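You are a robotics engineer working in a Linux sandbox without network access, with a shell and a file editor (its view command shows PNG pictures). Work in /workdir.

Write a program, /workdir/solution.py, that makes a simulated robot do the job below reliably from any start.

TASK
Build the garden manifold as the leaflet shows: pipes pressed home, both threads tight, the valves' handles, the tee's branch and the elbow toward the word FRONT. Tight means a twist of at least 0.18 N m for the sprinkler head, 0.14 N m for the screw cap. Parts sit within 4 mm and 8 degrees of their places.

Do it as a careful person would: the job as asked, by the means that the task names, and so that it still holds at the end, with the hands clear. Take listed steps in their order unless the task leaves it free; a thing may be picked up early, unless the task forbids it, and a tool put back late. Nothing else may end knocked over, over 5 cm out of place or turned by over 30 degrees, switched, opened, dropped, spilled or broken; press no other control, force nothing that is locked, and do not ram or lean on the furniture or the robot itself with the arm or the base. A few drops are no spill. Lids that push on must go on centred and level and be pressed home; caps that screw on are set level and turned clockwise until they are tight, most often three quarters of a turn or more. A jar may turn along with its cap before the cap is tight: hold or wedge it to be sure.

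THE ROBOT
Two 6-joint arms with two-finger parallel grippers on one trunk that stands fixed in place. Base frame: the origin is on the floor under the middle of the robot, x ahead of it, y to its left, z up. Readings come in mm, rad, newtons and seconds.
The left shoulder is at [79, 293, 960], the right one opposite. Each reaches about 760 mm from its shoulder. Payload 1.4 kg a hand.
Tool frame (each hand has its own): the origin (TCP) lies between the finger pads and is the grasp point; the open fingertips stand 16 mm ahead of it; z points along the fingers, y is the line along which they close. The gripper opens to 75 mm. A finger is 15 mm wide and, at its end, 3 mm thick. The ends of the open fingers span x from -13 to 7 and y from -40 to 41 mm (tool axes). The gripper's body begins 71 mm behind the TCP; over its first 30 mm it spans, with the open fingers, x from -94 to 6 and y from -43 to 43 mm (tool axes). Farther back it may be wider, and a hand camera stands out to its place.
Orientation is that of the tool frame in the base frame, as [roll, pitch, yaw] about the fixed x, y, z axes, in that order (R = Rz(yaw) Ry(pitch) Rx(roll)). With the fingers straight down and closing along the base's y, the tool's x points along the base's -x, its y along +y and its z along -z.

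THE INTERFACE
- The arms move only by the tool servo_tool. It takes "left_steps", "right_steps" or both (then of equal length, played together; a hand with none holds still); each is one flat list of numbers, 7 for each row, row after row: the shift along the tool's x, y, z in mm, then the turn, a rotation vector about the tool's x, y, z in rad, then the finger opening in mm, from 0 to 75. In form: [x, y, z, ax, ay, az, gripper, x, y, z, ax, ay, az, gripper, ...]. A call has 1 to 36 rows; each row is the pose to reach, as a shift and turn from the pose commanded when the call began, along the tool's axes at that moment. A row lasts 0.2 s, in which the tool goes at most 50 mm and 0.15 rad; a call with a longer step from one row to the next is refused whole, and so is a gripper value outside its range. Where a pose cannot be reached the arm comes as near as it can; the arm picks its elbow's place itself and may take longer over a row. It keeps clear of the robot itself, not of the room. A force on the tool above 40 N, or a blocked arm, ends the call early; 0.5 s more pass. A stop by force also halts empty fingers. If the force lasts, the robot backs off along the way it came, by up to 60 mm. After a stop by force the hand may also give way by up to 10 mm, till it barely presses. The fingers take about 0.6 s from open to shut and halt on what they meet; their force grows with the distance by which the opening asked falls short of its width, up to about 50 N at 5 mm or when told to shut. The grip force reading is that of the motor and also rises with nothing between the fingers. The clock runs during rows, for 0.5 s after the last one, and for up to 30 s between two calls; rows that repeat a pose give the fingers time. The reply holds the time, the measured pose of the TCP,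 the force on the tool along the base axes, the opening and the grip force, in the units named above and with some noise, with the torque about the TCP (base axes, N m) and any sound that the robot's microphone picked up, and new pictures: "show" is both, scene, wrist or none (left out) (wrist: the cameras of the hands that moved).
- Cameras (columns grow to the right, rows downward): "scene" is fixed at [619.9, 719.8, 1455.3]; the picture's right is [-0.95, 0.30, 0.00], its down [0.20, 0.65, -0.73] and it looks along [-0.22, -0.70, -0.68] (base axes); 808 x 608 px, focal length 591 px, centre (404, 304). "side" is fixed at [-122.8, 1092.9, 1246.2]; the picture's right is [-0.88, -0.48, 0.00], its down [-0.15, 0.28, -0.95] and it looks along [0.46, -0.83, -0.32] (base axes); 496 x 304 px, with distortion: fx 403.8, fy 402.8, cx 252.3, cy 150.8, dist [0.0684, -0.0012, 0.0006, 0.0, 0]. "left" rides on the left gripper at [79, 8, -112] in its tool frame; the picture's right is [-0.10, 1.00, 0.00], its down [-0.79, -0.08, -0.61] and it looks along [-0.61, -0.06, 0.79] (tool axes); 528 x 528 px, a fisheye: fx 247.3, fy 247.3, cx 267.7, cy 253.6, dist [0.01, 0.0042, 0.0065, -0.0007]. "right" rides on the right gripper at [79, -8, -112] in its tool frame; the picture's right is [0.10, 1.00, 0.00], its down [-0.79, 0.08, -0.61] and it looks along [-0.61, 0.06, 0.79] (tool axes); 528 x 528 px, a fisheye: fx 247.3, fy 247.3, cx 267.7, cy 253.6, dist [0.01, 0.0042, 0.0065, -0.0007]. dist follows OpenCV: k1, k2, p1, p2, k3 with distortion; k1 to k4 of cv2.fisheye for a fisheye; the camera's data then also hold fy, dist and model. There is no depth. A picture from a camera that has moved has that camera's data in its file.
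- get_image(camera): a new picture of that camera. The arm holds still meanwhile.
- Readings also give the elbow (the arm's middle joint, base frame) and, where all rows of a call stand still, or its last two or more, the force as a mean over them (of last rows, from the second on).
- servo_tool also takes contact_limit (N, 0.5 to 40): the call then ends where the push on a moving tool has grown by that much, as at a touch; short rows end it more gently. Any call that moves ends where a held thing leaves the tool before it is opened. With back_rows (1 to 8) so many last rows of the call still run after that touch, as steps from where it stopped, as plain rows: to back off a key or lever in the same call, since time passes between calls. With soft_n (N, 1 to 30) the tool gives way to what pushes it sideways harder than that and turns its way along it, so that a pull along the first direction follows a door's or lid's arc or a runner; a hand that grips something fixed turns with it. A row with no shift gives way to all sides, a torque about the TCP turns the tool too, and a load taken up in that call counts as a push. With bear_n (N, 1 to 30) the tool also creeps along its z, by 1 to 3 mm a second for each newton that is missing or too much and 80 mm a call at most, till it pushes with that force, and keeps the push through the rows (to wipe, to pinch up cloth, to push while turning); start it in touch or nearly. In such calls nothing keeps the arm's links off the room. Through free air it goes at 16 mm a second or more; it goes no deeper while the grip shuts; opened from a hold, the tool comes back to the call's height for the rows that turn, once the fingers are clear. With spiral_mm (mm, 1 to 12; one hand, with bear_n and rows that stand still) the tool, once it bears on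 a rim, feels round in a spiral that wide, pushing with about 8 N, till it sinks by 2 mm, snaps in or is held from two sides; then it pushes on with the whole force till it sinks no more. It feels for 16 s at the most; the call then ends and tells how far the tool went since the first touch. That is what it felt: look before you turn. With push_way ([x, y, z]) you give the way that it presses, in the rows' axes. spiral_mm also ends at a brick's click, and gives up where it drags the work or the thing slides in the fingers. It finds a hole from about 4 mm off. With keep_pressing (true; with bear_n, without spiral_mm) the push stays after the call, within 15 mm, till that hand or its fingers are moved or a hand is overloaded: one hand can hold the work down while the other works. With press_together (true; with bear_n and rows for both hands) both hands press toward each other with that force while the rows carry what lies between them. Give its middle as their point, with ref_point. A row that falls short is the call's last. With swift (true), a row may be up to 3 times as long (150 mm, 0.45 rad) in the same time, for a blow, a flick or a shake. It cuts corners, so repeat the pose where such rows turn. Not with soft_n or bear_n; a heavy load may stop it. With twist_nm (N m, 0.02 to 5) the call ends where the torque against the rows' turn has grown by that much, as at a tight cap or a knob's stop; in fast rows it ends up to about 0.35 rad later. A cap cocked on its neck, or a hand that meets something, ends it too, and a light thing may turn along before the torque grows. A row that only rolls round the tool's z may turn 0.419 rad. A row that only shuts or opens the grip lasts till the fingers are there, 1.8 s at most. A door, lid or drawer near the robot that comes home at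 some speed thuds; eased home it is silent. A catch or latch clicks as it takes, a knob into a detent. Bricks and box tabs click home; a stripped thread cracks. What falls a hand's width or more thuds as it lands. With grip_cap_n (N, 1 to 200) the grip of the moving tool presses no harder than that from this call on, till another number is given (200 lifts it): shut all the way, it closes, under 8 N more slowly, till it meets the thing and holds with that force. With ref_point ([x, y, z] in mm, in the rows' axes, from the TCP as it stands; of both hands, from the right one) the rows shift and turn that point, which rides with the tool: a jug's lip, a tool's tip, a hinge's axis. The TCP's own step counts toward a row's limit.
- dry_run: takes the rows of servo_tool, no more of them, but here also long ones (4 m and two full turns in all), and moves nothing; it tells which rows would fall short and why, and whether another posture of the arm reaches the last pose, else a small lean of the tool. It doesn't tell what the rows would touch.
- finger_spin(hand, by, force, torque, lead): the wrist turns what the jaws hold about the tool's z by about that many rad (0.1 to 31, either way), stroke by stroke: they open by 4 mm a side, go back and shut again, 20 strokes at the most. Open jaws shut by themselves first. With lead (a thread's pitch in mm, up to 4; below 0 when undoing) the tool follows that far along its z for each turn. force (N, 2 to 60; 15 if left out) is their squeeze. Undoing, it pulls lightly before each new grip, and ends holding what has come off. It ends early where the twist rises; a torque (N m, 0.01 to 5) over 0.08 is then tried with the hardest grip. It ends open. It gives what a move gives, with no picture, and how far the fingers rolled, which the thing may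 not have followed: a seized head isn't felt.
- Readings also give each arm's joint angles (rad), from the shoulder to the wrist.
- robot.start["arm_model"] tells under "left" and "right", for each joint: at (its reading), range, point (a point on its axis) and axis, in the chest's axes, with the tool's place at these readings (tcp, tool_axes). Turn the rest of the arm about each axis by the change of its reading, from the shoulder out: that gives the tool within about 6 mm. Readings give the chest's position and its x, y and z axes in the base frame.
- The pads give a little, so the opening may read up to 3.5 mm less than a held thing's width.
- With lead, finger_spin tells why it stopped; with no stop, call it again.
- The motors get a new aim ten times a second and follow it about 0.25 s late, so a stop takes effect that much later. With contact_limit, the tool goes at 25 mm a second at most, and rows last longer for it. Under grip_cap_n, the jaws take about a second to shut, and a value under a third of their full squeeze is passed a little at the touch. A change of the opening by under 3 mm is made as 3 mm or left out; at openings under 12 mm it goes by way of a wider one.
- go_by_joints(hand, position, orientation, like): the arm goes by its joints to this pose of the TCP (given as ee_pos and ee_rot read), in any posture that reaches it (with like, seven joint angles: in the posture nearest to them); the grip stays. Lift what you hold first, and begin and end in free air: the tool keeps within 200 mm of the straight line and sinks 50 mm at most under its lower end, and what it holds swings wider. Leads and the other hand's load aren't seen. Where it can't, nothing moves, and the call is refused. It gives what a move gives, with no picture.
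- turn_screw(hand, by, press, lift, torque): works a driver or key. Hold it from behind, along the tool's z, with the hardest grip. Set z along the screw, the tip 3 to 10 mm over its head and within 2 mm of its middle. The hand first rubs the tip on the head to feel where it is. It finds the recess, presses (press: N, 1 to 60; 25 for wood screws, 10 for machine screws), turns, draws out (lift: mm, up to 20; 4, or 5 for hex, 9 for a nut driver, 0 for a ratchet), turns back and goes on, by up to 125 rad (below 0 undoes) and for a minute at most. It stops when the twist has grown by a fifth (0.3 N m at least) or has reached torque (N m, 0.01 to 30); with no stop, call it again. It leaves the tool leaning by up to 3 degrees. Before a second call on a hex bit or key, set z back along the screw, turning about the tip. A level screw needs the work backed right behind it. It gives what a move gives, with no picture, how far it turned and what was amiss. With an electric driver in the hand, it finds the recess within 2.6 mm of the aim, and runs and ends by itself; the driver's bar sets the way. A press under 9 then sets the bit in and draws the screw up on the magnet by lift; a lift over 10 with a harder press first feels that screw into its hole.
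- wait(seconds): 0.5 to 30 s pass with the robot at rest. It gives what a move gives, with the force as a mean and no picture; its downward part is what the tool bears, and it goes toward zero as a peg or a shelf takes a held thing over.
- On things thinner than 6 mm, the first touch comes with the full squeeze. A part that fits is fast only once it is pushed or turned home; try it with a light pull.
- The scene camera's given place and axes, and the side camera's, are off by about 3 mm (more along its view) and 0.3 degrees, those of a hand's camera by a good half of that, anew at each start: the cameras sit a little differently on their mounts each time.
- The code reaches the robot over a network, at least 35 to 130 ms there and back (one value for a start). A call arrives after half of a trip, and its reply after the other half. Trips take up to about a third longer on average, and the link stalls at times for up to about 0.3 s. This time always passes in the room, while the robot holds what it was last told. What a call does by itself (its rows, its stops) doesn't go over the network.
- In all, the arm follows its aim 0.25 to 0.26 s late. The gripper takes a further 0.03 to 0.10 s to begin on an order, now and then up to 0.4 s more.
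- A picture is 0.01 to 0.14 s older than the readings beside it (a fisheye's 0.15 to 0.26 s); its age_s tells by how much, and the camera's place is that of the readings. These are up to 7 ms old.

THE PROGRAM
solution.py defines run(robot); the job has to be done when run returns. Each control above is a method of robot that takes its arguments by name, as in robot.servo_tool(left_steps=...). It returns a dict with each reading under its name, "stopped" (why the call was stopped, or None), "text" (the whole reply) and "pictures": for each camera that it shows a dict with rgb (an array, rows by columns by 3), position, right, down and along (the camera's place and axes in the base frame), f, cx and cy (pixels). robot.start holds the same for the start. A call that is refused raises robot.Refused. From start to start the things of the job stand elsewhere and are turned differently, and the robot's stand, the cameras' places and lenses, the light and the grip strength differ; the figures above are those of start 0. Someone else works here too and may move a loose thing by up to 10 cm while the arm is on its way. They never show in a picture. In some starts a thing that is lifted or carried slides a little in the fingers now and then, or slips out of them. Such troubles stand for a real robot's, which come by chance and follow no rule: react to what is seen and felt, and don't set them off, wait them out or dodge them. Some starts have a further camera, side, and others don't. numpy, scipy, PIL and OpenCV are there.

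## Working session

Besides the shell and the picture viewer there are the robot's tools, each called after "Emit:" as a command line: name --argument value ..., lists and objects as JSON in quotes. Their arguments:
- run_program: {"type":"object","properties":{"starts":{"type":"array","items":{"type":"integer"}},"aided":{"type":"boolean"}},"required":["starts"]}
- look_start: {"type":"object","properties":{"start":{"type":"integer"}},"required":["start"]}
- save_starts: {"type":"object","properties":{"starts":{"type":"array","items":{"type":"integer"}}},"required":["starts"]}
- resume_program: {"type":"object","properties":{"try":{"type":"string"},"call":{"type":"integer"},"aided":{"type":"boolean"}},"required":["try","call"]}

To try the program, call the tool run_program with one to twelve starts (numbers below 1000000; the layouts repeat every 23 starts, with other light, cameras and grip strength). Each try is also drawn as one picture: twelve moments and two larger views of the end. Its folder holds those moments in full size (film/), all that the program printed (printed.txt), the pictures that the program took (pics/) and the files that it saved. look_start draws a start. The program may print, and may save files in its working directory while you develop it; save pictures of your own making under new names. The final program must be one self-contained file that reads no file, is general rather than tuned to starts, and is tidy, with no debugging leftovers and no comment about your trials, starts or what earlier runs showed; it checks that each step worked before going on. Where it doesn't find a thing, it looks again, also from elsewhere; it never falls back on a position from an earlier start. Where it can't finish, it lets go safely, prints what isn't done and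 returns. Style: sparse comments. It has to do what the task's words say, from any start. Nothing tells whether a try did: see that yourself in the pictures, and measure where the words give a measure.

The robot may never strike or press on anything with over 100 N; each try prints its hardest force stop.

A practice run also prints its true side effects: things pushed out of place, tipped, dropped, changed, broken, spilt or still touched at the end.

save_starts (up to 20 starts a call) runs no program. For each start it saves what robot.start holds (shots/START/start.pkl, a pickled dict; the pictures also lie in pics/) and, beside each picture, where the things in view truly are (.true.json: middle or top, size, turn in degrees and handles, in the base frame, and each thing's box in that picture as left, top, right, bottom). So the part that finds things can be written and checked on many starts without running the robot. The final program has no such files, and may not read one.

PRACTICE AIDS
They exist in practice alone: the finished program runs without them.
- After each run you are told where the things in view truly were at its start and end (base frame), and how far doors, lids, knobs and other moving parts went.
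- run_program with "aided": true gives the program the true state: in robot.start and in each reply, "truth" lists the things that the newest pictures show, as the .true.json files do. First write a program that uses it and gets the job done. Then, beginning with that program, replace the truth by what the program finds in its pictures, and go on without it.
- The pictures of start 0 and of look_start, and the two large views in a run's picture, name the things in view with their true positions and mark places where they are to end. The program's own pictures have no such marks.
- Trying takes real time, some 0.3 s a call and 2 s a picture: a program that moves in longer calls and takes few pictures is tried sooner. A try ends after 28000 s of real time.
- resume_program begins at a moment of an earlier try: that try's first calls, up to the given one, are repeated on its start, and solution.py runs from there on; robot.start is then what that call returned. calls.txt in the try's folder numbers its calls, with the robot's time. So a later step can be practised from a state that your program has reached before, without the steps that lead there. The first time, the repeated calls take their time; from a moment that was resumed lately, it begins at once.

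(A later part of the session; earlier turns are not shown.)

```bash
cd /workdir; cat src/k_find.py src/l_paths.py
```

```text
# ---------------------------------------------------------------- finding things

BACKDROP = (WOOD, PLANK, UNKNOWN)
WAYS = 16


class Clues:
    """A picture's edges at half size, by their direction and by the material within; known things are left blank."""

    def __init__(self, view, known):
        self.view, self.made = view, {}
        image = cv2.GaussianBlur(np.log(view.rgb + 25), (0, 0), 0.8)
        gx, gy = cv2.Sobel(image, cv2.CV_32F, 1, 0) / 8, cv2.Sobel(image, cv2.CV_32F, 0, 1) / 8
        xx, xy, yy = dot(gx, gx), dot(gx, gy), dot(gy, gy)
        self.angles = np.arange(WAYS) * 2 * np.pi / WAYS
        self.energy = xx + yy + 1e-9
        self.edges = [np.float32(np.maximum(np.cos(2 * a) * (xx - yy) + np.sin(2 * a) * 2 * xy, 0) / self.energy) ** 2
                      for a in self.angles[:WAYS // 2]]
        grid = np.stack(np.meshgrid(*(np.arange(0, n, 2.0) for n in view.size)), -1)
        material = cast(known + view.hands, view.eye, view.rays(grid.reshape(-1, 2)))[2].reshape(grid.shape[:2])
        self.clear = view.inside(grid) & np.isin(material, BACKDROP)
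        self.colours = view.palette.index(view.rgb)

    def suits(self, material):
        return self.view.palette.table[:, material][self.colours]

    def patches(self, materials):
        """Where the colours suit one of the materials and an edge is near."""
        suits = cv2.blur(np.max([self.suits(m) for m in materials], 0) ** 0.5, (5, 5))
        return (suits * cv2.dilate(self.energy / (self.energy + 0.04 ** 2), np.ones((21, 21))))[::2, ::2]

    def maps(self, material):
        if material not in self.made:
            suits = self.suits(material)
            within, beyond, maps = 0.08 + 0.92 * suits ** 0.4, 0.3 + 0.7 * (1 - 0.8 * suits) ** 0.5, []
            sharp = self.energy / (self.energy + (0.02 if material == WHITE else 0.04) ** 2)
            for k, angle in enumerate(self.angles):
                step = np.round(2.3 * np.array([np.sin(angle), np.cos(angle)])).astype(int)
                edges = (sharp * self.edges[k % len(self.edges)]
                         * np.roll(within, step, (0, 1)) * np.roll(beyond, -step, (0, 1)))
                maps.append(cv2.blur(cv2.dilate(edges, np.ones((5, 5))), (5, 5))[::2, ::2])
            self.made[material] = (np.array(maps, np.float32) - 0.3) * self.clear
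        return self.made[material]


class Templates:
    """A thing's outline from all sides, as points, normals, materials and length."""
    COUNT, POINTS = 240, 56

    def __init__(self, name):
        self.shape, self.made = SHAPES[name], {}
        self.materials = sorted(set(self.shape.material) - {HOLE, UNKNOWN})
        k = np.arange(self.COUNT) + 0.5
        self.sides = turn(2, 2.39996 * k) @ turn(1, np.arccos(1 - 2 * k / self.COUNT))
        self.view = View(dict(right=(1, 0, 0), down=(0, -1, 0), along=-UP, position=220 * UP, f=300, cx=150, cy=150,
                              rgb=np.zeros((300, 300, 3))))

    def make(self, side):
        if side not in self.made:
            body = Body('', self.shape, inverse(self.sides[side]) @ pose(-self.shape.centre))
            outline = Outline(self.view, [body], [body], 2.0)
            outline.keep(outline.inner < HOLE)
            run = np.cumsum(outline.length)
            k = np.searchsorted(run, (np.arange(self.POINTS) + 0.5) / self.POINTS * run[-1])
            self.made[side] = np.c_[outline.local[k], outline.normals[k] @ [[1, 0, 0], [0, -1, 0]] @ body.T[:3, :3],
                                    np.searchsorted(self.materials, outline.inner[k]), np.full(len(k), run[-1])]
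        return self.made[side]

    def scores(self, clues, poses, shifts):
        """How well each pose, moved by each of its shifts, matches the picture's edges."""
        view, maps = clues.view, np.stack([clues.maps(m) for m in self.materials])
        eyes = apply(inverse(poses), view.eye[None])[:, 0] - self.shape.centre
        rows = np.array([self.make(side) for side in (eyes @ self.sides[:, :3, 2].T).argmax(1)])
        points = apply(poses, rows[..., :3])
        pixels = view.project(points)
        slopes = np.stack([view.project(points + axis) - pixels for axis in np.eye(3)], -1)
        normals = (slopes @ (rows[..., 3:6] @ np.swapaxes(poses[:, :3, :3], 1, 2))[..., None])[..., 0]
        way = np.round(np.arctan2(normals[..., 1], normals[..., 0]) * WAYS / (2 * np.pi)).astype(int) % WAYS
        index = (rows[..., 6].astype(int) * WAYS + way)[..., None].astype(np.int32)
        for axis, size in ((1, maps.shape[2]), (0, maps.shape[3])):
            place = np.float32(slopes[:, :, axis] / 2) @ np.float32(np.swapaxes(shifts, 1, 2))
            index = index * size + np.clip(place + np.float32(pixels[..., axis, None] / 2 + 0.5), 0, size - 1).astype(np.int32)
        return maps.ravel()[index].mean(1) * np.sqrt(rows[:, :1, 7])


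templates_of = lru_cache(None)(Templates)


def top_height(points, known):
    """Height of the table or board under each point."""
    height = np.full(points.shape[:-1], TABLE_Z)
    for body in known:
        for (x0, x1), (y0, y1), (_, z) in SLABS.get(body.name, ()):
            x, y = np.moveaxis((points[..., :2] - body.T[:2, 3]) @ body.T[:2, :2], -1, 0)
            height[(x > x0) & (x < x1) & (y > y0) & (y < y1)] = TABLE_Z + z
    return height


def settled(body, known):
    """The body's pose with the small error in its height over what it rests on taken out."""
    points = apply(body.T, body.shape.skin(3))
    lift = (top_height(points, known) - points[:, 2]).max()
    return shifted(body.T, lift * (abs(lift) < 3.5) * UP)


STEP, TILE = 3.0, 42.0


def guesses(name, clues, known, area, count):
    """The best matching poses of a part that rests within the area (two corners), found tile by tile."""
    templates, shape, poses = templates_of(name), SHAPES[name], []
    for T in resting(name, sum(RESTS[name], [])):
        order = HOLDS[name][0] if abs(T[2, 2]) > 0.99 else 1
        turns = 1 if order == ROUND else int(np.pi / order * norm(apply(T, shape.points)[:, :2]).max() / STEP) + 1
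        poses += list(turn(2, np.arange(turns) * 2 * np.pi / order / turns) @ T)
    poses = np.array(poses)
    points, middles = apply(poses, shape.points), apply(poses, shape.centre[None])[:, 0, 2]
    levels = 8 * np.unique(np.round(middles / 8 + 0.5))[:, None, None] * UP
    feet = np.take_along_axis(points, np.argsort(points[..., 2] + np.arange(points.shape[1]) % 4 * 6, 1)[:, :24, None], 1)
    tile = np.stack(np.meshgrid(*[np.arange(-TILE / 2, TILE / 2, STEP)] * 2, 0), -1).reshape(-1, 3)
    span = int((TILE + 2 * shape.radius) / 3) + 3
    around = 1.5 * np.stack(np.meshgrid(*[np.arange(-span, span + 1)] * 2, 0, indexing='ij'), -1).reshape(-1, 3)
    under = np.int32(np.round((tile[:, None] + feet[:, None])[..., :2] / 1.5) + span) @ np.int32([2 * span + 1, 1])
    patches, found = [c.patches(templates.materials) for c in clues], []
    for x, y in product(*(np.arange(low + TILE / 2, high + TILE / 2, TILE) for low, high in zip(*area))):
        middle, seen, votes = np.array([x, y, TABLE_Z]), [], 0
        for c, patch in zip(clues, patches):
            pixels = c.view.project(middle + tile + levels) / 2
            clear = sample(np.float32(c.clear), pixels)
            if clear.max() > 0.5 and norm(c.view.eye - middle) < 380:
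                seen.append(c)
                votes = votes + clear * (sample(patch, pixels) - 0.25)
        if np.max(votes) > 0:
            lift = (top_height(middle + around, known)[under] - feet[:, None, :, 2]).max(-1) - TABLE_Z
            shifts = tile + lift[..., None] * UP
            scores = sum(templates.scores(c, shifted(poses, middle), shifts) for c in seen) / np.sqrt(len(seen))
            found += [(scores[k].max(), shifted(poses[k], middle + shifts[k, scores[k].argmax()]))
                      for k in np.argsort(-scores.max(1))[:40]]
    chosen = []
    for _, T in sorted(found, key=lambda f: -f[0]):
        near = [U for U in chosen if norm(apply(T, shape.centre) - apply(U, shape.centre)) < 5 * STEP]
        if len(near) < 4 and all(likeness(name, T, U) < np.cos(25 * DEG) for U in near):
            chosen.append(T)
        if len(chosen) == count:
            break
    return chosen


def likeness(name, T, U):
    """Cosine of the angle by which two poses of a thing look different."""
    axis = T[:3, 2] @ U[:3, 2]
    if HOLDS[name][0] == 1:
        return min(axis, T[:3, 1] @ U[:3, 1])
    return abs(axis) if name in REVERSIBLE else axis


def refine(body, views, known, covariance):
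    """Fits the body's pose to the edges in the pictures; covariance is that of its first guess, about its middle."""
    frame = pose(body.centre) @ pose(rotation=body.T[:3, :3])
    local, step, A = inverse(frame) @ body.T, np.zeros(6), about(body.centre)
    for sigma in (3.0, 1.8, 1.1):
        outlines = [(view, Outline(view, [body], [body] + known + view.hands)) for view in views]
        matches = [Matches(view, outline, np.ceil(2 * sigma)) for view, outline in outlines if len(outline.owner)]
        for _ in range(3):
            H = np.linalg.inv(covariance)
            g = -H @ step
            for match in matches:
                pixels, rows = twist_rows(match.view, match.outline)
                way, trust = match.residuals(pixels, sigma)
                J, weights = rows @ A, trust * match.outline.length / 3 / sigma ** 2
                H, g = H + J.T @ (J * weights[:, None]), g + J.T @ (weights * way)
            step = step + np.linalg.solve(H, g)
            body.T = nudged(frame, step) @ local


def evidence(body, views, known):
    """How much the pictures speak for the body, by its outline and its colours, and that outline's length."""
    total = seen = 0.0
    for view in views:
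        among = [body] + known + view.hands
        outline = Outline(view, [body], among)
        if not len(outline.owner):
            continue
        support, length = Matches(view, outline, 2).support(body)
        total, seen = total + (support - 0.2) * length, seen + length
        grid = np.stack(np.meshgrid(*map(np.arange, outline.pixels.min(0), outline.pixels.max(0), [2, 2])), -1)
        grid = grid[view.inside(grid)]
        _, owner, material = cast(among, view.eye, view.rays(grid))
        suits = view.palette.suits(sample(view.rgb, grid), material) ** 0.3
        for m in set(material[owner == 0]) - {HOLE, UNKNOWN}:
            own = suits[(owner == 0) & (material == m)]
            total += 6 * np.sqrt(len(own)) * (min(own.mean(), 0.75) - 0.62)
    return total, seen


def sureness(body, views, known):
    total, length = evidence(body, views, [other for other in known if other is not body])
    return total / (length + 40)


def missing(body, views, known):
    """Whether the pictures plainly show that the body is not there."""
    total, length = evidence(body, views, [other for other in known if other is not body])
    return total < 0.05 * length - 8


def apart(body, other):
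    """The greatest distance between the same points of two poses of one thing."""
    return norm(apply(body.T - other.T, body.shape.points)).max()


def overlap(body, other):
    """Share of the body that lies within the other; pegs, on which parts stand, don't count."""
    if norm(body.centre - other.centre) > body.shape.radius + other.shape.radius or other.name.endswith('board'):
        return 0.0
    return np.mean(other.shape.distances(apply(inverse(other.T) @ body.T, body.shape.core)).min(1) < 0)


# how far a thing may be from where it was guessed, and the handicap of a fit with that freedom
FREEDOMS = (spread((3, 3, 0.7), (1.5, 1.5, 10)), 0.0), (spread(3, 10), 0.04)


def find(names, views, known, area):
    """Looks for things of these names (one for each entry); returns those found, the surest first."""
    known, wanted, found, candidates = list(known), list(names), [], []

    def judged(body, near, handicap):
        total, length = evidence(body, near, known)
        body.sureness = total / (length + 40)
        return total - handicap * length, body, near, handicap, len(found)

    clues = [Clues(view, known) for view in views]
    for name in dict.fromkeys(names):
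        for T, (covariance, handicap) in product(guesses(name, clues, known, area, 8 + 4 * names.count(name)), FREEDOMS):
            body = Body(name, SHAPES[name], T)
            near = [view for view in views if view.may_show(body)]
            refine(body, near, known, covariance)
            candidates.append(judged(body, near, handicap))
    while candidates and wanted:
        candidates.sort(key=lambda c: c[0])
        _, body, near, handicap, among = candidates.pop()
        if body.name not in wanted or any(overlap(body, other) > 0.1 for other in known):
            continue
        if among < len(found):
            candidates.append(judged(body, near, handicap))
        else:
            found.append(body)
            known.append(body)
            wanted.remove(body.name)
    return found


def find_slab(name, view, area, height, tilt):
    """Finds a board or the header by its colour against the table; it may seem off by this height and tilt."""
    (_, x), (_, y), (_, z) = SLABS[name][0]
    grid = np.stack(np.meshgrid(np.arange(-x - 21, x + 24, 6), np.arange(-y - 21, y + 24, 6), z / 2), -1).reshape(-1, 3)
    beyond = (np.abs(grid[:, :2]) - [x, y]).max(1)
    random = np.random.default_rng(0)
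    chosen = random.permutation(np.flatnonzero(beyond > -24))[:500]
    grid, signs = grid[chosen], -np.sign(beyond[chosen])
    own = view.palette.suits(view.rgb, PLANK if name == 'header' else WOOD)
    mask = cv2.GaussianBlur(own ** 0.3 - view.palette.suits(view.rgb, TABLE) ** 0.3, (0, 0), 1.5)
    steps, results = np.array([15, 15, height, tilt * DEG, tilt * DEG, 10 * DEG]), []
    for yaw in (-150, -90, -30):
        tries = np.c_[random.uniform(*area, (2000, 2)), np.zeros((2000, 3)), random.normal(yaw, 25, 2000) * DEG]
        for k in range(18):
            poses = pose(tries[:, :3] + TABLE_Z * UP) @ turn(0, tries[:, 3]) @ turn(1, tries[:, 4]) @ turn(2, tries[:, 5])
            pixels = view.project(apply(poses, grid))
            scores = (sample(mask, pixels) * view.inside(pixels)) @ signs / len(signs)
            scores -= 0.002 * norm(tries[:, 2:5] / steps[2:5]) ** 2
            best = np.argsort(-scores)[:20]
            tries = np.repeat(tries[best], 15, 0) + random.normal(size=(300, 6)) * steps * 0.86 ** k
        results.append((scores[best[0]], poses[best[0]]))
    score, T = max(results, key=lambda result: result[0])
    T = T @ turn(2, np.pi * (T[0, 1] < 0))
    bodies = [Body(name, SHAPES[name], T @ turn(2, angle)) for angle in (0, np.pi)[:1 + (name == 'header')]]
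    for body in bodies:
        refine(body, [view], [], spread((5, 5, min(height, 5)), (min(tilt, 1.5), min(tilt, 1.5), 2)))
        body.sureness = score
    return max(bodies, key=lambda body: evidence(body, [view], [])[0])


# ---------------------------------------------------------------- ways through the room

LEVERS = np.array([500, 500, 420, 240, 170, 90])


def bearing(arm, point):
    x, y, _ = point - shoulder(arm.hand)
    return np.arctan2(y, x)


def room(arm, q, local, obstacles):
    """Clearance of the arm and of the balls on the tool at these joint angles."""
    return np.minimum(clearance(carried(arm.true_pose(q, 0), local), obstacles),
                      clearance(arm_balls(arm.hand, q), obstacles))


def path_to(arm, goal, local, obstacles, edge):
    """A short clear path of joint angles to the goal, which keeps beyond x = edge where it can."""
    nodes = [arm.q, goal]
    for T in arm.true_pose(np.array(nodes), 0):
        heading = bearing(arm, T[:3, 3])
        outward = turn(2, heading)[:3, 0]
        stops = [shifted(T @ pose([0, 0, -back]), rise * UP) for back in (0, 45) for rise in (5, 50, 100, 160, 230)]
        stops += [pose(shoulder(arm.hand) + 400 * outward + rise * UP) @ leaning(heading, 0.6) for rise in (0, 70, 140)]
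        for stop in stops:
            q, margin = arm.joints(shifted(stop, -np.arange(0, 200, 20)[:, None] * outward))
            nodes += list(q[margin > 0.04][:1])
    for wanted in (16, 7, 3):
        path = shortest_path(arm, np.array(nodes), local, obstacles, edge, wanted)
        if path is not None:
            return path
        strays = np.repeat(nodes[:2], 60, 0) + np.random.default_rng(wanted).normal(size=(120, 6)) * 6 * wanted ** 0.7 / LEVERS
        strays = strays[(arm.joints(arm.true_pose(strays, 0))[1] > 0.04)]
        nodes += list(strays[np.argsort(-room(arm, strays, local, obstacles), kind='stable')[:24]])
    raise NoWay('no clear way for the %s arm' % arm.hand)


def shortest_path(arm, nodes, local, obstacles, edge, wanted):
    """From the first node to the second; near its ends the path may be as tight as they are."""
    ends, spare = arm.true_pose(nodes[:2], 0)[:, :3, 3], room(arm, nodes[:2], local, obstacles)
    lengths = norm((nodes[:, None] - nodes) * LEVERS)
    costs, tried = lengths + 30, set()
    blocked = room(arm, nodes, local, obstacles) < min(wanted, spare.min() - 1.5)
    costs[blocked] = costs[:, blocked] = np.inf
    while len(tried) < 800:
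        total, before = dijkstra(costs, indices=1, return_predecessors=True)
        if np.isinf(total[0]):
            return None
        route = [0]
        while route[-1] != 1:
            route.append(before[route[-1]])
        untried = [(i, j) for i, j in zip(route, route[1:]) if (i, j) not in tried]
        if not untried:
            return nodes[route[1:]]
        for i, j in untried:
            q = np.linspace(nodes[i], nodes[j], int(lengths[i, j] / 14) + 3)[1:]
            places = arm.true_pose(q, 0)[:, :3, 3]
            beyond = np.maximum(norm(places[:, None] - ends) - 75, 0)
            gaps = room(arm, q, local, obstacles)
            risk = 2 * np.mean(places[:, 0] < edge) + 2 * np.mean(np.exp(-np.maximum(gaps, -10) / 5))
            clear = (gaps >= np.minimum((spare - 1.5 + 0.2 * beyond).min(1), wanted)).all()
            costs[i, j] = costs[j, i] = costs[i, j] * (1 + risk) if clear else np.inf
            tried |= {(i, j), (j, i)}
```

```bash
cd /workdir; cat src/m_cell.py src/n_routes.py
```

```text
# ---------------------------------------------------------------- the work place: moving about and looking

FITTINGS = ['screw cap', 'adaptor', 'blue valve', 'red valve', 'tee', 'washer', 'sprinkler head', 'hose tail', 'elbow',
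            'stop end']
PIPES = ['long pipe'] * 2 + ['short pipe'] * 2 + ['stub pipe'] * 3
GAZE = np.array([-0.17, 0, 0.985])
AT_REST = spread((2, 2, 0.4), (2, 2, 3))


def around(point, half):
    return np.array([point[:2] - half, point[:2] + half])


def gazing(arm, point, swing, tilt, distance):
    """Tool poses at which the hand's camera sees the point just over the fingertips."""
    T = leaning(bearing(arm, point) + swing, tilt)
    return shifted(T, point - distance[:, None] * (T[:, :3, :3] @ GAZE) - (T @ arm.mount)[:, :3, 3])


class Cell:
    """Both arms and all that is known of the things before them."""

    def __init__(self, robot):
        self.world = World()
        self.arms = [Arm(robot, self.world, hand) for hand in SIDES]
        self.parts = [Body(name, SHAPES[name], np.eye(4)) for name in FITTINGS + PIPES]
        self.slabs = {name: Body(name, SHAPES[name], np.eye(4)) for name in SLABS}
        self.header, self.zones, self.spots, self.parked = self.slabs['header'], [], [], set()
        self.table, self.last_seen = np.array([[230.0, -650], [680, 650]]), {}
        self.watcher, self.just_found, self.ghosts, self.decoys = None, [], [], []
        self.trying, self.failed, self.slant = [], [], 0.3

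    def other(self, arm):
        return self.arms[arm is self.arms[0]]

    def held(self, arm):
        return next((part for part in self.parts if part.holder is arm), None)

    def loose(self):
        return [part for part in self.parts if part in self.world.bodies and not part.holder]

    def obstacles(self, *but):
        """Things at rest, those that have got out of sight on the manifold, and the room kept free."""
        bodies = self.world.bodies + [part for part in self.ghosts if part not in self.world.bodies]
        return [body for body in bodies if body not in but and not isinstance(body.holder, Arm)] + self.zones

    def in_way_of(self, arm):
        other = self.other(arm)
        return self.obstacles() + other.bulk(other.q, other.gap) + [part for part in self.parts if part.holder is other]

    def load(self, arm, opening=None):
        """Balls that cover the hand and what it holds."""
        part = self.held(arm)
        if part:
            return np.vstack([hand_balls(arm.gap), carried(inverse(arm.T) @ part.T, kind_of(part.name).skin)])
        return np.vstack([hand_balls(arm.gap), hand_balls(opening or arm.gap)])

    def travel(self, arm, T, opening=None, look=False, alone=True):
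        """Takes the tool to T by a clear way; the other arm first makes room if this one is to be alone."""
        if alone:
            self.park(self.other(arm))
        goal, margin = arm.joints(T)
        if margin < 0:
            raise NoWay('out of reach of the %s arm' % arm.hand)
        path = path_to(arm, goal, self.load(arm, opening), self.in_way_of(arm), self.table[0, 0] + 25 if self.held(arm) else 0)
        self.parked.discard(arm)
        if arm is self.watcher:
            self.watcher = None
        if not arm.follow(path, opening=opening, look=look) or arm.strained():
            raise Trouble('the %s arm was stopped on its way' % arm.hand)

    def park(self, arm):
        if arm not in self.parked:
            self.travel(arm, pose([270, 450 * SIDES[arm.hand], 1030]) @ leaning(0, 10 * DEG), alone=False)
            self.parked.add(arm)

    def park_both(self):
        with suppress(NoWay):
            self.park(self.arms[0])
        for arm in self.arms[::-1]:
            self.park(arm)

    def lookout(self, arm, point, swing, tilt, distance):
        """A pose from which the hand's camera has the point in plain view, if there is one."""
        far, tilts = (a.ravel() for a in np.meshgrid(distance + np.arange(0, 150, 20), tilt + np.arange(0, 0.8, 0.08),
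                                                     indexing='ij'))
        T = gazing(arm, point, swing, tilts, far)
        q, margin = arm.joints(T)
        obstacles = self.in_way_of(arm)
        for k in np.flatnonzero(margin > 0.1):
            if room(arm, q[k:k + 1], self.load(arm, OPEN), obstacles) > 16:
                return T[k]

    def stand_by(self, arm, part, *below):
        """Brings the other hand's camera to see the part, and the things below it, from the side."""
        other, point = self.other(arm), part.centre - 10 * UP
        if other is self.watcher or self.held(other):
            return
        swings, tilts, distances = (a.ravel() for a in np.meshgrid(np.arange(-1, 1.1, 0.2), np.arange(0.3, 1.5, 0.2),
                                                                   np.arange(170, 400, 35.0)))
        T = gazing(other, point, swings, tilts, distances)
        q, margin = other.joints(T)
        eyes = other.camera(T)[:, :3, 3]
        worth = (margin > 0.1) * norm(np.cross(unit(point - eyes), unit(point - arm.view.eye))) ** 2 / distances
        if part.name == 'washer':
            worth *= 0.1 + np.abs(unit(point - eyes)[:, 2])
        lowered = arm.joints(shifted(arm.T, -45 * UP) @ pose([0, 0, -15]))[0]
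        working, load = arm.bulk(arm.q, 50) + arm.bulk(lowered, 50) + [part], self.load(other, OPEN)
        wide = load + [0, 0, 0, 10 + 3 * len(self.failed)]
        screens = self.obstacles(part, *below) + arm.bulk(arm.q, arm.gap)
        skin = apply(part.T, kind_of(part.name).skin[::5, :3])
        targets, best = [skin, skin * [1, 1, 0] + (skin[:, 2].min() - 30) * UP], (0, None)
        for k in np.argsort(-worth):
            if worth[k] <= best[0]:
                break
            if room(other, q[k:k + 1], load, self.obstacles()) > 16 and room(other, q[k:k + 1], wide, working) > 20:
                shown = [np.mean(cast(screens, eyes[k], unit(points - eyes[k]))[0] > norm(points - eyes[k])) for points in targets]
                best = max(best, (worth[k] * shown[0] * (0.3 + 0.7 * shown[1]), k), key=lambda option: option[0])
        if best[0]:
            with suppress(NoWay):
                self.travel(other, T[best[1]], OPEN, alone=False)
                self.watcher = other

    def second_look(self, arm):
        """Adds the other hand's picture, if it stands by, to the one that this hand has just taken."""
        if self.watcher is not self.other(arm):
            return [arm.view]
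        self.watcher.look()
        arm.view.T = arm.camera()
        return [arm.view, self.watcher.view]

    def try_view(self, arm, T, alone=True):
        with suppress(NoWay):
            self.travel(arm, T, None if self.held(arm) else OPEN, look=True, alone=alone)
            return True

    def look_at(self, shots):
        """Pictures of places, each given as point, swing, tilt and distance."""
        taken = []
        for point, *how in shots:
            for arm in sorted(self.arms, key=lambda arm: norm(point - shoulder(arm.hand))):
                T = self.lookout(arm, point, *how)
                if T is not None and self.try_view(arm, T, point[1] * SIDES[arm.hand] < 150):
                    base = min((b for b in self.slabs.values() if b in self.world.bodies), key=lambda b: norm(b.centre - point))
                    taken.append((arm.view, base, inverse(base.T)))
                    break
        return [view.moved(base.T @ then) for view, base, then in taken]

    def sight(self, arm, body, seen):
        """Takes in a board or the header as found in the arm's last picture."""
        if body not in self.world.bodies:
            flat = pose([*seen.T[:2, 3], TABLE_Z]) @ turn(2, np.arctan2(seen.T[1, 0], seen.T[0, 0]))
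            self.world.put(body, flat, spread((60, 60, 0.3), (0.15, 0.15, 20)))
        self.world.measure(body, seen.T, arm.sensitivity(camera=True), spread(3, 0.8))
        self.world.observe(arm, arm.view)

    def find_boards(self):
        names = ['pipe board', 'fittings board']
        for x, y, z, sure in ((370, 330, 1000, 0.5), (350, 400, 1030, 0.45), (400, 280, 1020, 0.35), (320, 350, 980, 0.25)):
            seen = []
            for arm in self.arms:
                side = SIDES[arm.hand]
                self.travel(arm, pose([x, y * side, z]) @ leaning(0, 10 * DEG), OPEN, look=True, alone=False)
                seen.append([find_slab(name, arm.view, around(np.array([470, 370 * side]), 170), 10, 3.5) for name in names])
            pair = max([seen[0][0], seen[1][1]], [seen[0][1], seen[1][0]], key=lambda pair: sum(b.sureness for b in pair))
            if min(board.sureness for board in pair) > sure:
                break
        else:
            raise Trouble('the two boards were not found')
        for arm, board in zip(self.arms, pair):
            self.sight(arm, self.slabs[board.name], board)
        left, right = (self.slabs[board.name].T[:3, 3] for board in pair)
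        self.table = np.array([[(left[0] + right[0]) / 2 - 168, right[1] - 185], [(left[0] + right[0]) / 2 + 160, left[1] + 190]])
        self.zones = surroundings(left, right)

    def find_header(self):
        """Finds the header with each hand in turn, and free spots on the table before it."""
        area = np.array([[self.table[0, 0] + 80, -150], [self.table[1, 0] - 40, 170]])
        if self.header.slots is not None:
            area = around(self.header.T[:3, 3], 110)
        self.park_both()
        manifold = [part for part in self.parts if part.storey()]
        self.zones.append(Body('room', Shape(box(area[:, 0], area[:, 1] + [-170, 170], (TABLE_Z, self.summit()), UNKNOWN)), np.eye(4)))
        self.world.bodies = [body for body in self.world.bodies if body not in manifold + [self.header]]
        try:
            for arm in self.arms:
                any(self.spy_header(arm, area, swing) for swing in (0.5, 0.2, 0.8))
        finally:
            self.zones.pop()
            self.world.bodies += manifold
            self.world.refresh()
        if self.header not in self.world.bodies:
            raise Trouble('the header was not found')

    def spy_header(self, arm, area, swing):
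        T = self.lookout(arm, np.r_[area.mean(0), TABLE_Z], swing * SIDES[arm.hand], 0.3, 340)
        if T is None or not self.try_view(arm, T):
            return False
        seen = find_slab('header', arm.view, area, 5, 1.5)
        if seen.sureness < 0.35 or (self.header in self.world.bodies and seen.T[:3, 0] @ self.header.T[:3, 0] < 0):
            return False
        self.sight(arm, self.header, seen)
        self.spots = self.spots or self.free_spots(arm.view)
        return True

    def summit(self):
        return max([TABLE_Z + 95] + [apply(p.T, p.shape.points)[:, 2].max() for p in self.parts if isinstance(p.holder, Body)])

    def free_spots(self, view):
        ring = np.array([(x, y, 0) for x in range(-30, 31, 10) for y in range(-30, 31, 10)])
        spots = [np.array([x, y, TABLE_Z]) for x in self.table[0, 0] + np.array([45, 85, 130]) for y in range(-140, 211, 70)]
        return [spot for spot in spots if view.inside(view.project(spot + ring)).all()
                and np.mean(view.palette.suits(sample(view.rgb, view.project(spot + ring)), TABLE) > 0.03) > 0.8]

    def search(self, parts, area):
        """Looks for these parts within the area, and closer at those it is not sure of; returns the ones not found."""
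        parts, area, inspected = list(parts), np.clip(area, *self.table), []
        for part in parts:
            self.world.forget(part)
        top = TABLE_Z + BOARD_TOP + 2 * max(part.shape.half.max() for part in parts)
        self.zones.append(Body('room', Shape(box(*area.T, (TABLE_Z, top), UNKNOWN)), np.eye(4)))
        try:
            xs, ys = (np.linspace(low, high, 2 * max(2, round((high - low) / 140)) + 1)[1::2] for low, high in area.T)
            views = self.look_at([(np.array([x, y, TABLE_Z + 20]), self.slant * (-1) ** (i + j), 0.1 + 0.2 * (x > xs[0]), 200)
                                  for j, y in enumerate(ys) for i, x in enumerate(xs[::(-1) ** j])])
            for _ in range(5):
                doubtful = []
                for body in find([part.name for part in parts], views, self.world.bodies + self.decoys, area):
                    plain = body.T[2, 2] > 0.99 and body.T[2, 3] > TABLE_Z + 5 and body.sureness > 0.25
                    if plain or (body.sureness > 0.1 and any(norm(body.centre - point) < 30 for point in inspected)):
                        part = next(part for part in parts if part.name == body.name)
                        self.world.put(part, settled(body, self.world.bodies), about_middle(body, AT_REST))
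                        self.ghosts = [ghost for ghost in self.ghosts if ghost is not part]
                        parts.remove(part)
                    elif all(norm(body.centre - point) >= 30 for point in inspected):
                        doubtful.append(body.centre)
                if not doubtful:
                    break
                inspected += doubtful
                views += self.look_at([(point, swing, 0.45, 160) for point in doubtful for swing in (-0.8, 0.8)])
        finally:
            self.zones.pop()
        return parts

    def search_boards(self):
        for name, names in (('pipe board', PIPES), ('fittings board', FITTINGS)):
            board = self.slabs[name]
            half = np.abs(board.T[:2, :2]) @ board.shape.half[:2] + (45, 85)
            lost = self.search([part for part in self.parts if part.name in names], around(board.T[:3, 3], half))
            self.last_seen.update(dict.fromkeys(lost, board.centre))


# ---------------------------------------------------------------- routes of a part from hand to hand

BACK, LIFT, HOVER, HOP = 32.0, 30.0, 20.0, 1.5
SPINS = turn(2, np.radians(EVERY_SPIN))
NOTCH = 7.5 * DEG
NOTCHES = turn(2, np.arange(48) * NOTCH)
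TIPS = np.vstack([balls([FINGER[0][0], FINGER[0][1], FINGER[1][2]]), PALM, CAMERA])
ROOTS = finger_balls(0)[:, 2] < -25


class Grips:
    """The grips to choose from; the last may be one that a hand has already."""

    def __init__(self, part):
        kind, self.part = kind_of(part.name), part
        self.tools, self.widths, self.costs = kind.grips, kind.widths, kind.costs
        self.slack = np.full(len(self.costs), 1.5 * (part.name == 'washer'))
        if isinstance(part.holder, Arm):
            self.tools = np.vstack([self.tools, [inverse(part.T) @ part.holder.T]])
            self.widths, self.costs = np.r_[self.widths, part.holder.gap + 1], np.r_[self.costs, np.inf]
            self.slack = np.r_[self.slack, self.slack[0] + 1]


class Station:
    """A place for a part, with the cost of holding it there by each arm, in each pose, with each grip."""

    def __init__(self, cell, grips, poses, lift=LIFT, work=0.0, extra=0.0, tilts=(0, 81)):
        self.cell, self.grips, self.poses, self.lift, self.work, self.extra = cell, grips, poses, lift, work, extra
        self.tools = poses[:, None] @ grips.tools
        self.cost = np.full((2,) + self.tools.shape[:2], np.inf)
        self.play = np.zeros(self.cost.shape)
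        up = self.tools[..., 2, :]
        lowest = (up[..., :3] @ TIPS[:, :3].T - TIPS[:, 3]).min(-1) + up[..., 3]
        tilt = np.arccos(np.clip(-up[..., 2], -1, 1))
        fair = (lowest > TABLE_Z - 2) & (np.abs(up[..., 1]) < 0.75) & (tilt < tilts[1] * DEG)
        tools, costs, tilt = self.tools[fair], np.broadcast_to(grips.costs, fair.shape)[fair], tilt[fair] - tilts[0] * DEG
        edge_on = 2.5 * np.maximum(tilt - 0.45, 0) ** 2 * (grips.part.name == 'washer')
        for cost, arm in zip(self.cost, cell.arms):
            q, margins = arm.joints(np.array([tools, tools @ pose([0, 0, -BACK]), shifted(tools, lift * UP)]))
            margin, reach = margins.min(0) + 0.04 * np.isinf(costs), norm(tools[:, :2, 3] - shoulder(arm.hand)[:2])
            cost[fair] = np.where(margin > 0.06, 0.04 / np.maximum(margin, 0.06) + 0.1 * q[0, :, 4] ** 2 + 0.04 * q[0, :, 5] ** 2
                                  + (0.3 + 0.5 * work) * tilt ** 2 + 0.5 * tools[:, 2, 1] ** 2
                                  + (0.2 + 0.8 * work) * (reach / 600) ** 4 + edge_on, np.inf)
            for T in (T for failed, T in cell.failed if failed is arm):
                cost[fair] += np.exp(-(norm(tools[:, :3, 3] - T[:3, 3]) / 25) ** 2 - ((tools - T)[:, :3, :3] ** 2).sum((1, 2)) / 0.2)
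        self.best = self.cost.min(1)

    def charge(self, cost):
        self.cost += cost
        self.best = self.cost.min(1)

    def check(self, side, k, grip):
        """Adds the cost of tight room to one choice; returns whether that had been done before."""
        if self.play[side, k, grip]:
            return True
        arm, tool, width = self.cell.arms[side], self.tools[k, grip], self.grips.widths[grip]
        obstacles = self.cell.obstacles(self.grips.part)
        backed = tool @ pose(np.outer([0, -0.2, -0.5, -1], BACK * UP))
        raised = shifted(tool, np.outer([0.5, 1], self.lift * UP))
        q = arm.joints(np.vstack([backed, raised]))[0]
        body = room(arm, q, np.array(PALM + WRIST + CAMERA), obstacles).min() - 3
        shut, wide = (clearance(carried(shifted(tool, -UP), finger_balls(width + play)), obstacles) for play in (0, PLAY))
        lifted = clearance(carried(raised, finger_balls(width)), obstacles).min() + 2
        options = [(np.inf, PLAY)]
        for play, cost in ((PLAY, 0.0), (PLAY / 2, 0.4)):
            fingers = carried(backed, finger_balls(width + play))
            tips, roots = (clearance(fingers[:, chosen], obstacles).min() for chosen in (~ROOTS, ROOTS))
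            tips, roots = min(tips, lifted) + 1.5 * self.grips.slack[grip], min(roots, body) + 1.5 * self.grips.slack[grip]
            if min(tips, roots) > 0.5 and shut > min(wide - 0.5, 0.5):
                options.append((cost + 0.8 * np.exp(-tips / 3) + 1.2 * np.exp(-roots / 5), play))
        cost, self.play[side, k, grip] = min(options)
        self.cost[side, k, grip] += cost
        self.best[side, grip] = self.cost[side, :, grip].min()
        return False

    def checked(self):
        for choice in zip(*np.nonzero(np.isfinite(self.cost))):
            self.check(*choice)
        return self.cost + self.grips.costs

    def choose(self, side, grip):
        return side, self.cost[side, :, grip].argmin(), grip


def cheapest(stations):
    """The least cost of holding a part in one and the same way at all these stations, and that way."""
    while True:
        costs = sum(station.cost for station in stations) + stations[0].grips.costs
        choice = np.unravel_index(costs.argmin(), costs.shape)
        if np.isinf(costs[choice]) or all([station.check(*choice) for station in stations]):
            return costs[choice], choice


def widest_sweep(costs):
    """The worth of the best clockwise run through neighbouring poses, and its arm, first pose, grip and steps."""
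    gain = np.where(np.isinf(costs), -np.inf, np.exp(-0.4 * costs))
    sums = np.cumsum([np.roll(gain, steps, 1) for steps in range(21)], 0)[2:]
    steps, side, k, grip = np.unravel_index(sums.argmax(), sums.shape)
    return sums.max(), (side, k, grip, steps + 2)


def steadied_sweep(turns, holds):
    """The same where one arm has to hold the part below meanwhile, and that arm's choice."""
    free, holding, options = turns.checked(), holds.checked(), [(-np.inf, None, None)]
    hand = hand_balls(turns.grips.widths.max() + PLAY)
    for side, k, grip in zip(*np.nonzero(np.isfinite(holding))):
        holder, arm, fair = holds.cell.arms[side], holds.cell.arms[1 - side], np.isfinite(free[1 - side])
        if fair.any():
            bulk = holder.bulk(holder.joints(holds.tools[k, grip])[0], holds.grips.widths[grip])
            q, costs = arm.joints(turns.tools[fair])[0], np.full(free.shape, np.inf)
            gaps = np.minimum(room(arm, q, hand, bulk[-1:]), room(arm, q, hand, bulk[:-1]) - 7)
            costs[1 - side][fair] = free[1 - side][fair] + np.where(gaps > 3, np.exp(-np.abs(gaps) / 6), np.inf)
            worth, sweep = widest_sweep(costs)
            options.append((worth * np.exp(-0.3 * holding[side, k, grip]), sweep, (side, k, grip)))
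    return max(options, key=lambda option: option[0])


def start_station(cell, grips):
    kind = kind_of(grips.part.name)
    return Station(cell, grips, kind.squared(grips.part.T) @ kind.alike)


def resting_stations(cell, grips):
    """Stations on the free spots of the table."""
    name, stations = grips.part.name, []
    kind, ways, obstacles = kind_of(name), RESTS[name][0], cell.obstacles(grips.part)
    for spot, (way, T) in product(cell.spots, zip(ways, resting(name, ways))):
        steady = way == STANDING or HOLDS[name][0] == 1
        yaws = np.arange(0, 360 / (HOLDS[name][0] if way == STANDING else 1 + (name in REVERSIBLE)), 30)
        poses = shifted(turn(2, yaws * DEG) @ T, spot)
        gaps = clearance(carried(poses, kind.skin), obstacles, -np.inf)
        for U in poses[(gaps > 20) & (apply(poses, kind.skin[:, :3])[..., 0].min(1) > cell.table[0, 0] + 22)]:
            stations.append(Station(cell, grips, U @ kind.alike, extra=HOP + 0.8 * (not steady)))
    return stations


def plan(cell, part, goal):
    """The cheapest route to the goal: its cost, and for each station on it the arm, the pose and the grip."""
    grips, holder = Grips(part), part.holder
    if part.name == 'washer':
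        end, level = (Station(cell, grips, goal.over_mouth(1, 0, lean), HOVER, 0.3) for lean in (HOOK, RELEASE))
        end.charge(level.cost / 2)
    else:
        end = Station(cell, grips, goal.seat() @ SPINS, goal.depth + HOVER, 1.0)
    if HOLDS[part.name][0] == 1:
        end.charge(np.array([0.7 * (spin > 0) + 0.5 * abs(wrap(spin * DEG)) for spin in EVERY_SPIN])[:, None])
    start = None if holder else start_station(cell, grips)
    rests = None
    for _ in range(4000):
        togo, via = end.best, np.full(end.best.shape, -1)
        if rests:
            there = np.array([rest.best for rest in rests])
            for _ in range(3):
                onward = (there + grips.costs + togo).min((1, 2)) + [rest.extra for rest in rests]
                through = there + onward[:, None, None]
                via, togo = np.where(through.min(0) < togo, through.argmin(0), via), np.minimum(through.min(0), togo)
        route, station = [], start
        choice = (cell.arms.index(holder), len(grips.costs) - 1) if holder else None
        cost = togo[choice] if holder else (start.best + grips.costs + togo).min()
        if rests is None and cost > HOP + 1.2:
            rests = resting_stations(cell, grips)
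            continue
        while station is not end and np.isfinite(cost):
            if station:
                choice = np.unravel_index((station.best + grips.costs + togo).argmin(), togo.shape)
                route.append((station, station.choose(*choice)))
            station = end if via[choice] < 0 else rests[via[choice]]
            route.append((station, station.choose(*choice)))
        if all([station.check(*choice) for station, choice in route]):
            return cost, route
    return np.inf, []
```

```bash
cd /workdir; cat src/o_joints.py src/p_hands.py
```

```text
# ---------------------------------------------------------------- the leaflet

# the parts in the order of fitting, each with its outlet, counted from the brass end
LEAFLET = [('screw cap', 4), ('long pipe', 0), ('long pipe', 3), ('short pipe', 1), ('short pipe', 2),
           ('adaptor', 0), ('blue valve', 1), ('red valve', 2), ('tee', 3), ('washer', 0), ('sprinkler head', 0),
           ('stub pipe', 1), ('stub pipe', 2), ('stub pipe', 3), ('hose tail', 1), ('elbow', 2), ('stop end', 3)]
# how far a part goes past the mouth of what takes it
DEPTHS = {'screw cap': 11.8, 'washer': 13.7, 'sprinkler head': 10.7}
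HOOK, RELEASE = 20 * DEG, 9 * DEG


class Goal:
    """Where a part belongs: on the header's outlet or on the part of the goal below it."""

    def __init__(self, header, name, outlet, below):
        self.header, self.name, self.below, self.depth = header, name, below, DEPTHS.get(name, 22.3)
        self.mouth = ((0, 0, 2 * SHAPES[below.name].half[2]) if below
                      else (OUTLETS[outlet], 0, 93.1 if outlet == 4 else SOCKET_TOP))
        self.outlet, self.part, self.troubles = outlet, None, 0
        self.done = self.snapped = False

    @property
    def parent(self):
        return self.below.part if self.below else self.header

    def seat(self):
        return pose(apply(self.parent.T, self.mouth), self.header.T[:3, :3]) @ pose(-self.depth * UP)

    def over_mouth(self, height, beyond, lean):
        """The washer's poses over the mouth, its free side lowered and shifted away from the fingers."""
        return self.seat() @ SPINS @ pose([0, 9.4 - beyond, self.depth + height]) @ turn(0, lean) @ pose([0, -9.4, 0])

    def miss(self, part):
        """The place of the part's foot from the mouth."""
        return part.T[:3, 3] - apply(self.parent.T, self.mouth)

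    def home(self):
        """Pipes snap home; fittings only slide onto them."""
        return self.snapped if self.name in PIPES else self.miss(self.part)[2] < 2.5 - self.depth

    def spin(self, part):
        x, y, _ = self.header.T[:3, :3].T @ part.T[:3, 0]
        return np.arctan2(y, x)

    def askew(self, part):
        """How far a part that has a front is turned from FRONT."""
        return self.spin(part) * (HOLDS[part.name][0] == 1)

    def on_axis(self, part, height=None):
        """The part's pose straight on the mouth, with its foot at this height or else where it is."""
        height = self.miss(part)[2] if height is None else height
        return shifted(self.seat() @ turn(2, self.spin(part)), (height + self.depth) * UP)


# ---------------------------------------------------------------- taking, carrying and setting down

# a thing is plainly there where its sureness is over SURE
SURE = 0.1
SLIDE = spread((0.7, 0.3, 0.7), (0.7, 2, 0.7))


class Hands(Cell):
    """Moves one part at a time, watching it with the hands' cameras."""

    def sureness(self, body, *views):
        return sureness(body, views, self.world.bodies)

    def move(self, arm, *poses, **options):
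        if not arm.go(*poses, **options) or arm.strained():
            raise Trouble('the %s hand has met something' % arm.hand)

    def close_in(self, arm, aim, tolerance):
        """Goes to a pose that is worked out anew after each look."""
        for attempt in range(3):
            if norm(offset(arm.T, aim())[:3]) > tolerance + 0.3 * attempt:
                self.move(arm, aim(), pace=12, look=True)

    def in_hand(self, arm, part, covariance):
        """A covariance about the TCP as one of the held part."""
        A = about(-apply(inverse(arm.T), part.T[:3, 3]))
        return A @ covariance @ A.T

    def reach_for(self, arm, part, grip, opening):
        """Brings the open fingers round the part."""
        self.trying = [(arm, part.T @ grip)]
        self.travel(arm, part.T @ grip @ pose([0, 0, -BACK]), opening, look=True)
        if missing(part, [arm.view], self.world.bodies):
            if not part.holder:
                self.disown(part)
            raise Trouble('the %s is not where it was' % part.name)
        self.just_found = []
        self.move(arm, part.T @ grip @ pose([0, 0, -12]), pace=12, look=True)
        self.close_in(arm, lambda: part.T @ grip, 1.2)

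    def pinch(self, arm, part, width):
        arm.hold(0, rows=1)
        arm.hold()
        if not -2.1 < arm.gap - width < 2.5:
            self.let_go(arm, width + PLAY)
            if not part.holder:
                self.mislay(part)
            raise Trouble('the fingers missed the ' + part.name)
        arm.width = arm.gap

    def grasp(self, arm, part, grip, width):
        """Shuts the fingers on the part, which centres it between them."""
        miss = offset(inverse(arm.T) @ part.T @ grip, np.eye(4))
        self.pinch(arm, part, width)
        part.T = arm.T @ nudged(np.eye(4), miss * [1, 0, 1, 0, 1, 0]) @ inverse(grip)
        self.world.put(part, part.T, self.in_hand(arm, part, spread((1, 0.7, 1), (1.5, 2, 1.5))), arm)

    def grab(self, part, station, side, k, g):
        arm, width, grip = self.arms[side], station.grips.widths[g], station.grips.tools[g]
        self.world.put(part, station.poses[k], about_middle(part, AT_REST), part.holder)
        if part.name == 'washer':
            # it is so thin that its height is felt, by the fingertips on the top below it
            self.reach_for(arm, part, shifted(grip, 4 * UP), width + PLAY)
            arm.touch(shifted(part.T @ grip, -2 * UP), force=3)
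            arm.relax()
            part.T = shifted(part.T, (arm.T - part.T @ grip)[2, 3] * UP)
        else:
            self.reach_for(arm, part, grip, width + station.play[side, k, g])
        self.grasp(arm, part, grip, width)

    def take(self, part, station, side, k, g):
        self.grab(part, station, side, k, g)
        arm = part.holder
        arm.go(shifted(arm.T, LIFT * UP), pace=10)
        self.watch(arm)
        if part.name == 'washer' and self.sureness(part, arm.view) < SURE / 2:
            self.mislay(part)
            raise Trouble('the washer has not come along')

    def mislay(self, part):
        self.last_seen[part] = part.centre
        self.ghosts += [part] * isinstance(part.holder, Body)
        self.world.forget(part)

    def disown(self, part):
        """Gives a part up; if it has only just been found, that was some other thing."""
        self.decoys += [copy(part)] * (part in self.just_found)
        self.mislay(part)

    def watch(self, arm):
        """Makes sure how the part sits between the fingers, where it may have slid; returns whether it is seen."""
        part = self.held(arm)
        sinking = np.r_[arm.T[2, :3], 0, 0, 0]
        self.world.doubt(part, self.in_hand(arm, part, SLIDE + 2 * np.outer(sinking, sinking)))
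        expected = inverse(arm.T) @ part.T
        arm.look()
        if arm.slipped():
            self.mislay(part)
            raise Trouble('the %s has slipped from the fingers' % part.name)
        views = self.second_look(arm)
        score, body = self.likeliest(arm, part, expected, views)
        if score > max(1.3 * self.sureness(part, *views) + 0.06 / len(views) ** 2, SURE) and apart(body, part) > 3:
            self.world.put(part, body.T, self.in_hand(arm, body, 2 * SLIDE), arm)
            arm.look()
            views = self.second_look(arm)
        return not missing(part, views, self.world.bodies)

    def likeliest(self, arm, part, expected, views):
        """The best of all the ways in which the part could be between the fingers, with its score."""
        angles = np.radians(np.arange(-90, 91, 6))
        poses = arm.T @ turn(1, angles) @ expected
        shifts = np.array([(x, 0, z) for x in range(-24, 25, 2) for z in range(-24, 25, 2)]) @ arm.T[:3, :3].T
        scores = sum(templates_of(part.name).scores(Clues(view, []), poses, np.array([shifts] * len(poses))) for view in views)
        scores = scores * (1 - 0.3 * np.abs(angles)[:, None]) * (1 - 0.003 * norm(shifts))
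        others, pads = [body for body in self.world.bodies if body is not part], carried(arm.T, finger_balls(arm.gap) - [0, 0, 4, 0])
        options = [(-np.inf, part)]
        for k in np.argsort(-scores.max(1))[:4]:
            shift = shifts[scores[k].argmax()]
            body = Body(part.name, part.shape, shifted(poses[k], shift))
            refine(body, views, others, spread(1.5, 3))
            if abs(clearance(pads, [body])) < 2.5 and all(overlap(body, other) < 0.05 for other in others):
                options.append((sureness(body, views, others) - 0.1 * abs(angles[k]) - 0.003 * norm(shift), body))
        return max(options, key=lambda option: option[0])

    def let_go(self, arm, opening, back=BACK):
        """Opens the fingers and draws them back."""
        if norm(arm.force) > 6:
            arm.relax()
        arm.hold(min(opening, OPEN), rows=1)
        if back:
            arm.go(shifted(arm.T @ pose([0, 0, -back]), 3 * UP), pace=12, look=True)

    def set_down(self, part, station, side, k, g):
        arm = self.arms[side]

        def aim(height):
            return shifted(station.poses[k], height * UP) @ inverse(part.T) @ arm.T

        self.trying = [(arm, aim(0))]
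        self.travel(arm, aim(LIFT))
        self.watch(arm)
        arm.go(aim(6), pace=12, look=True)
        arm.touch(aim(-3))
        self.world.put(part, station.poses[k], about_middle(part, AT_REST))
        self.let_go(arm, arm.gap + station.play[side, k, g])

    def put_away(self, arm):
        """Sets what the hand has on a free spot, and looks for it there anew."""
        part, side = self.held(arm), self.arms.index(arm)
        stations = resting_stations(self, Grips(part))
        while part.holder:
            station = min(stations, key=lambda station: station.best[side, -1] + station.extra, default=None)
            if station is None or np.isinf(station.best[side, -1]):
                self.lay_down(arm)
            elif station.check(*station.choose(side, -1)):
                self.set_down(part, station, *station.choose(side, -1))
        self.mislay(part)
        self.search([part], around(part.centre, 60))

    def lay_down(self, arm):
        """Lets go of the part as low over the table as the grip allows, however it comes to lie."""
        part, obstacles, options = self.held(arm), self.in_way_of(arm), []
        local, load = inverse(arm.T) @ part.T, self.load(arm, arm.gap + PLAY)
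        for spot, swing, tilt in product(self.spots, (-0.5, 0, 0.5), np.arange(-0.3, 1.4, 0.15)):
            T = leaning(bearing(arm, spot) + swing, tilt)
            T = shifted(T, spot - apply(T @ local, part.shape.centre))
            T = shifted(T, (1 + TABLE_Z - (carried(T, load) @ [0, 0, 1, -1]).min()) * UP)
            q, margin = arm.joints(np.array([T, shifted(T, LIFT * UP), T @ pose([0, 0, -BACK])]))
            body = Body(part.name, part.shape, T @ local)
            if margin.min() > 0.08 and clearance(carried(T, load), obstacles, -np.inf) > 15 and room(arm, q, load, obstacles)[1:].min() > 10:
                options.append((body.centre[2] + 10 * np.exp((self.table[0, 0] + 45 - spot[0]) / 30), T))
        if not options:
            raise Trouble('no way to set down the ' + part.name)
        T = min(options, key=lambda option: option[0])[1]
        self.travel(arm, shifted(T, LIFT * UP))
        arm.go(shifted(T, 6 * UP), pace=12)
        arm.touch(shifted(T, -2 * UP))
        self.mislay(part)
        self.let_go(arm, arm.gap + PLAY)
```

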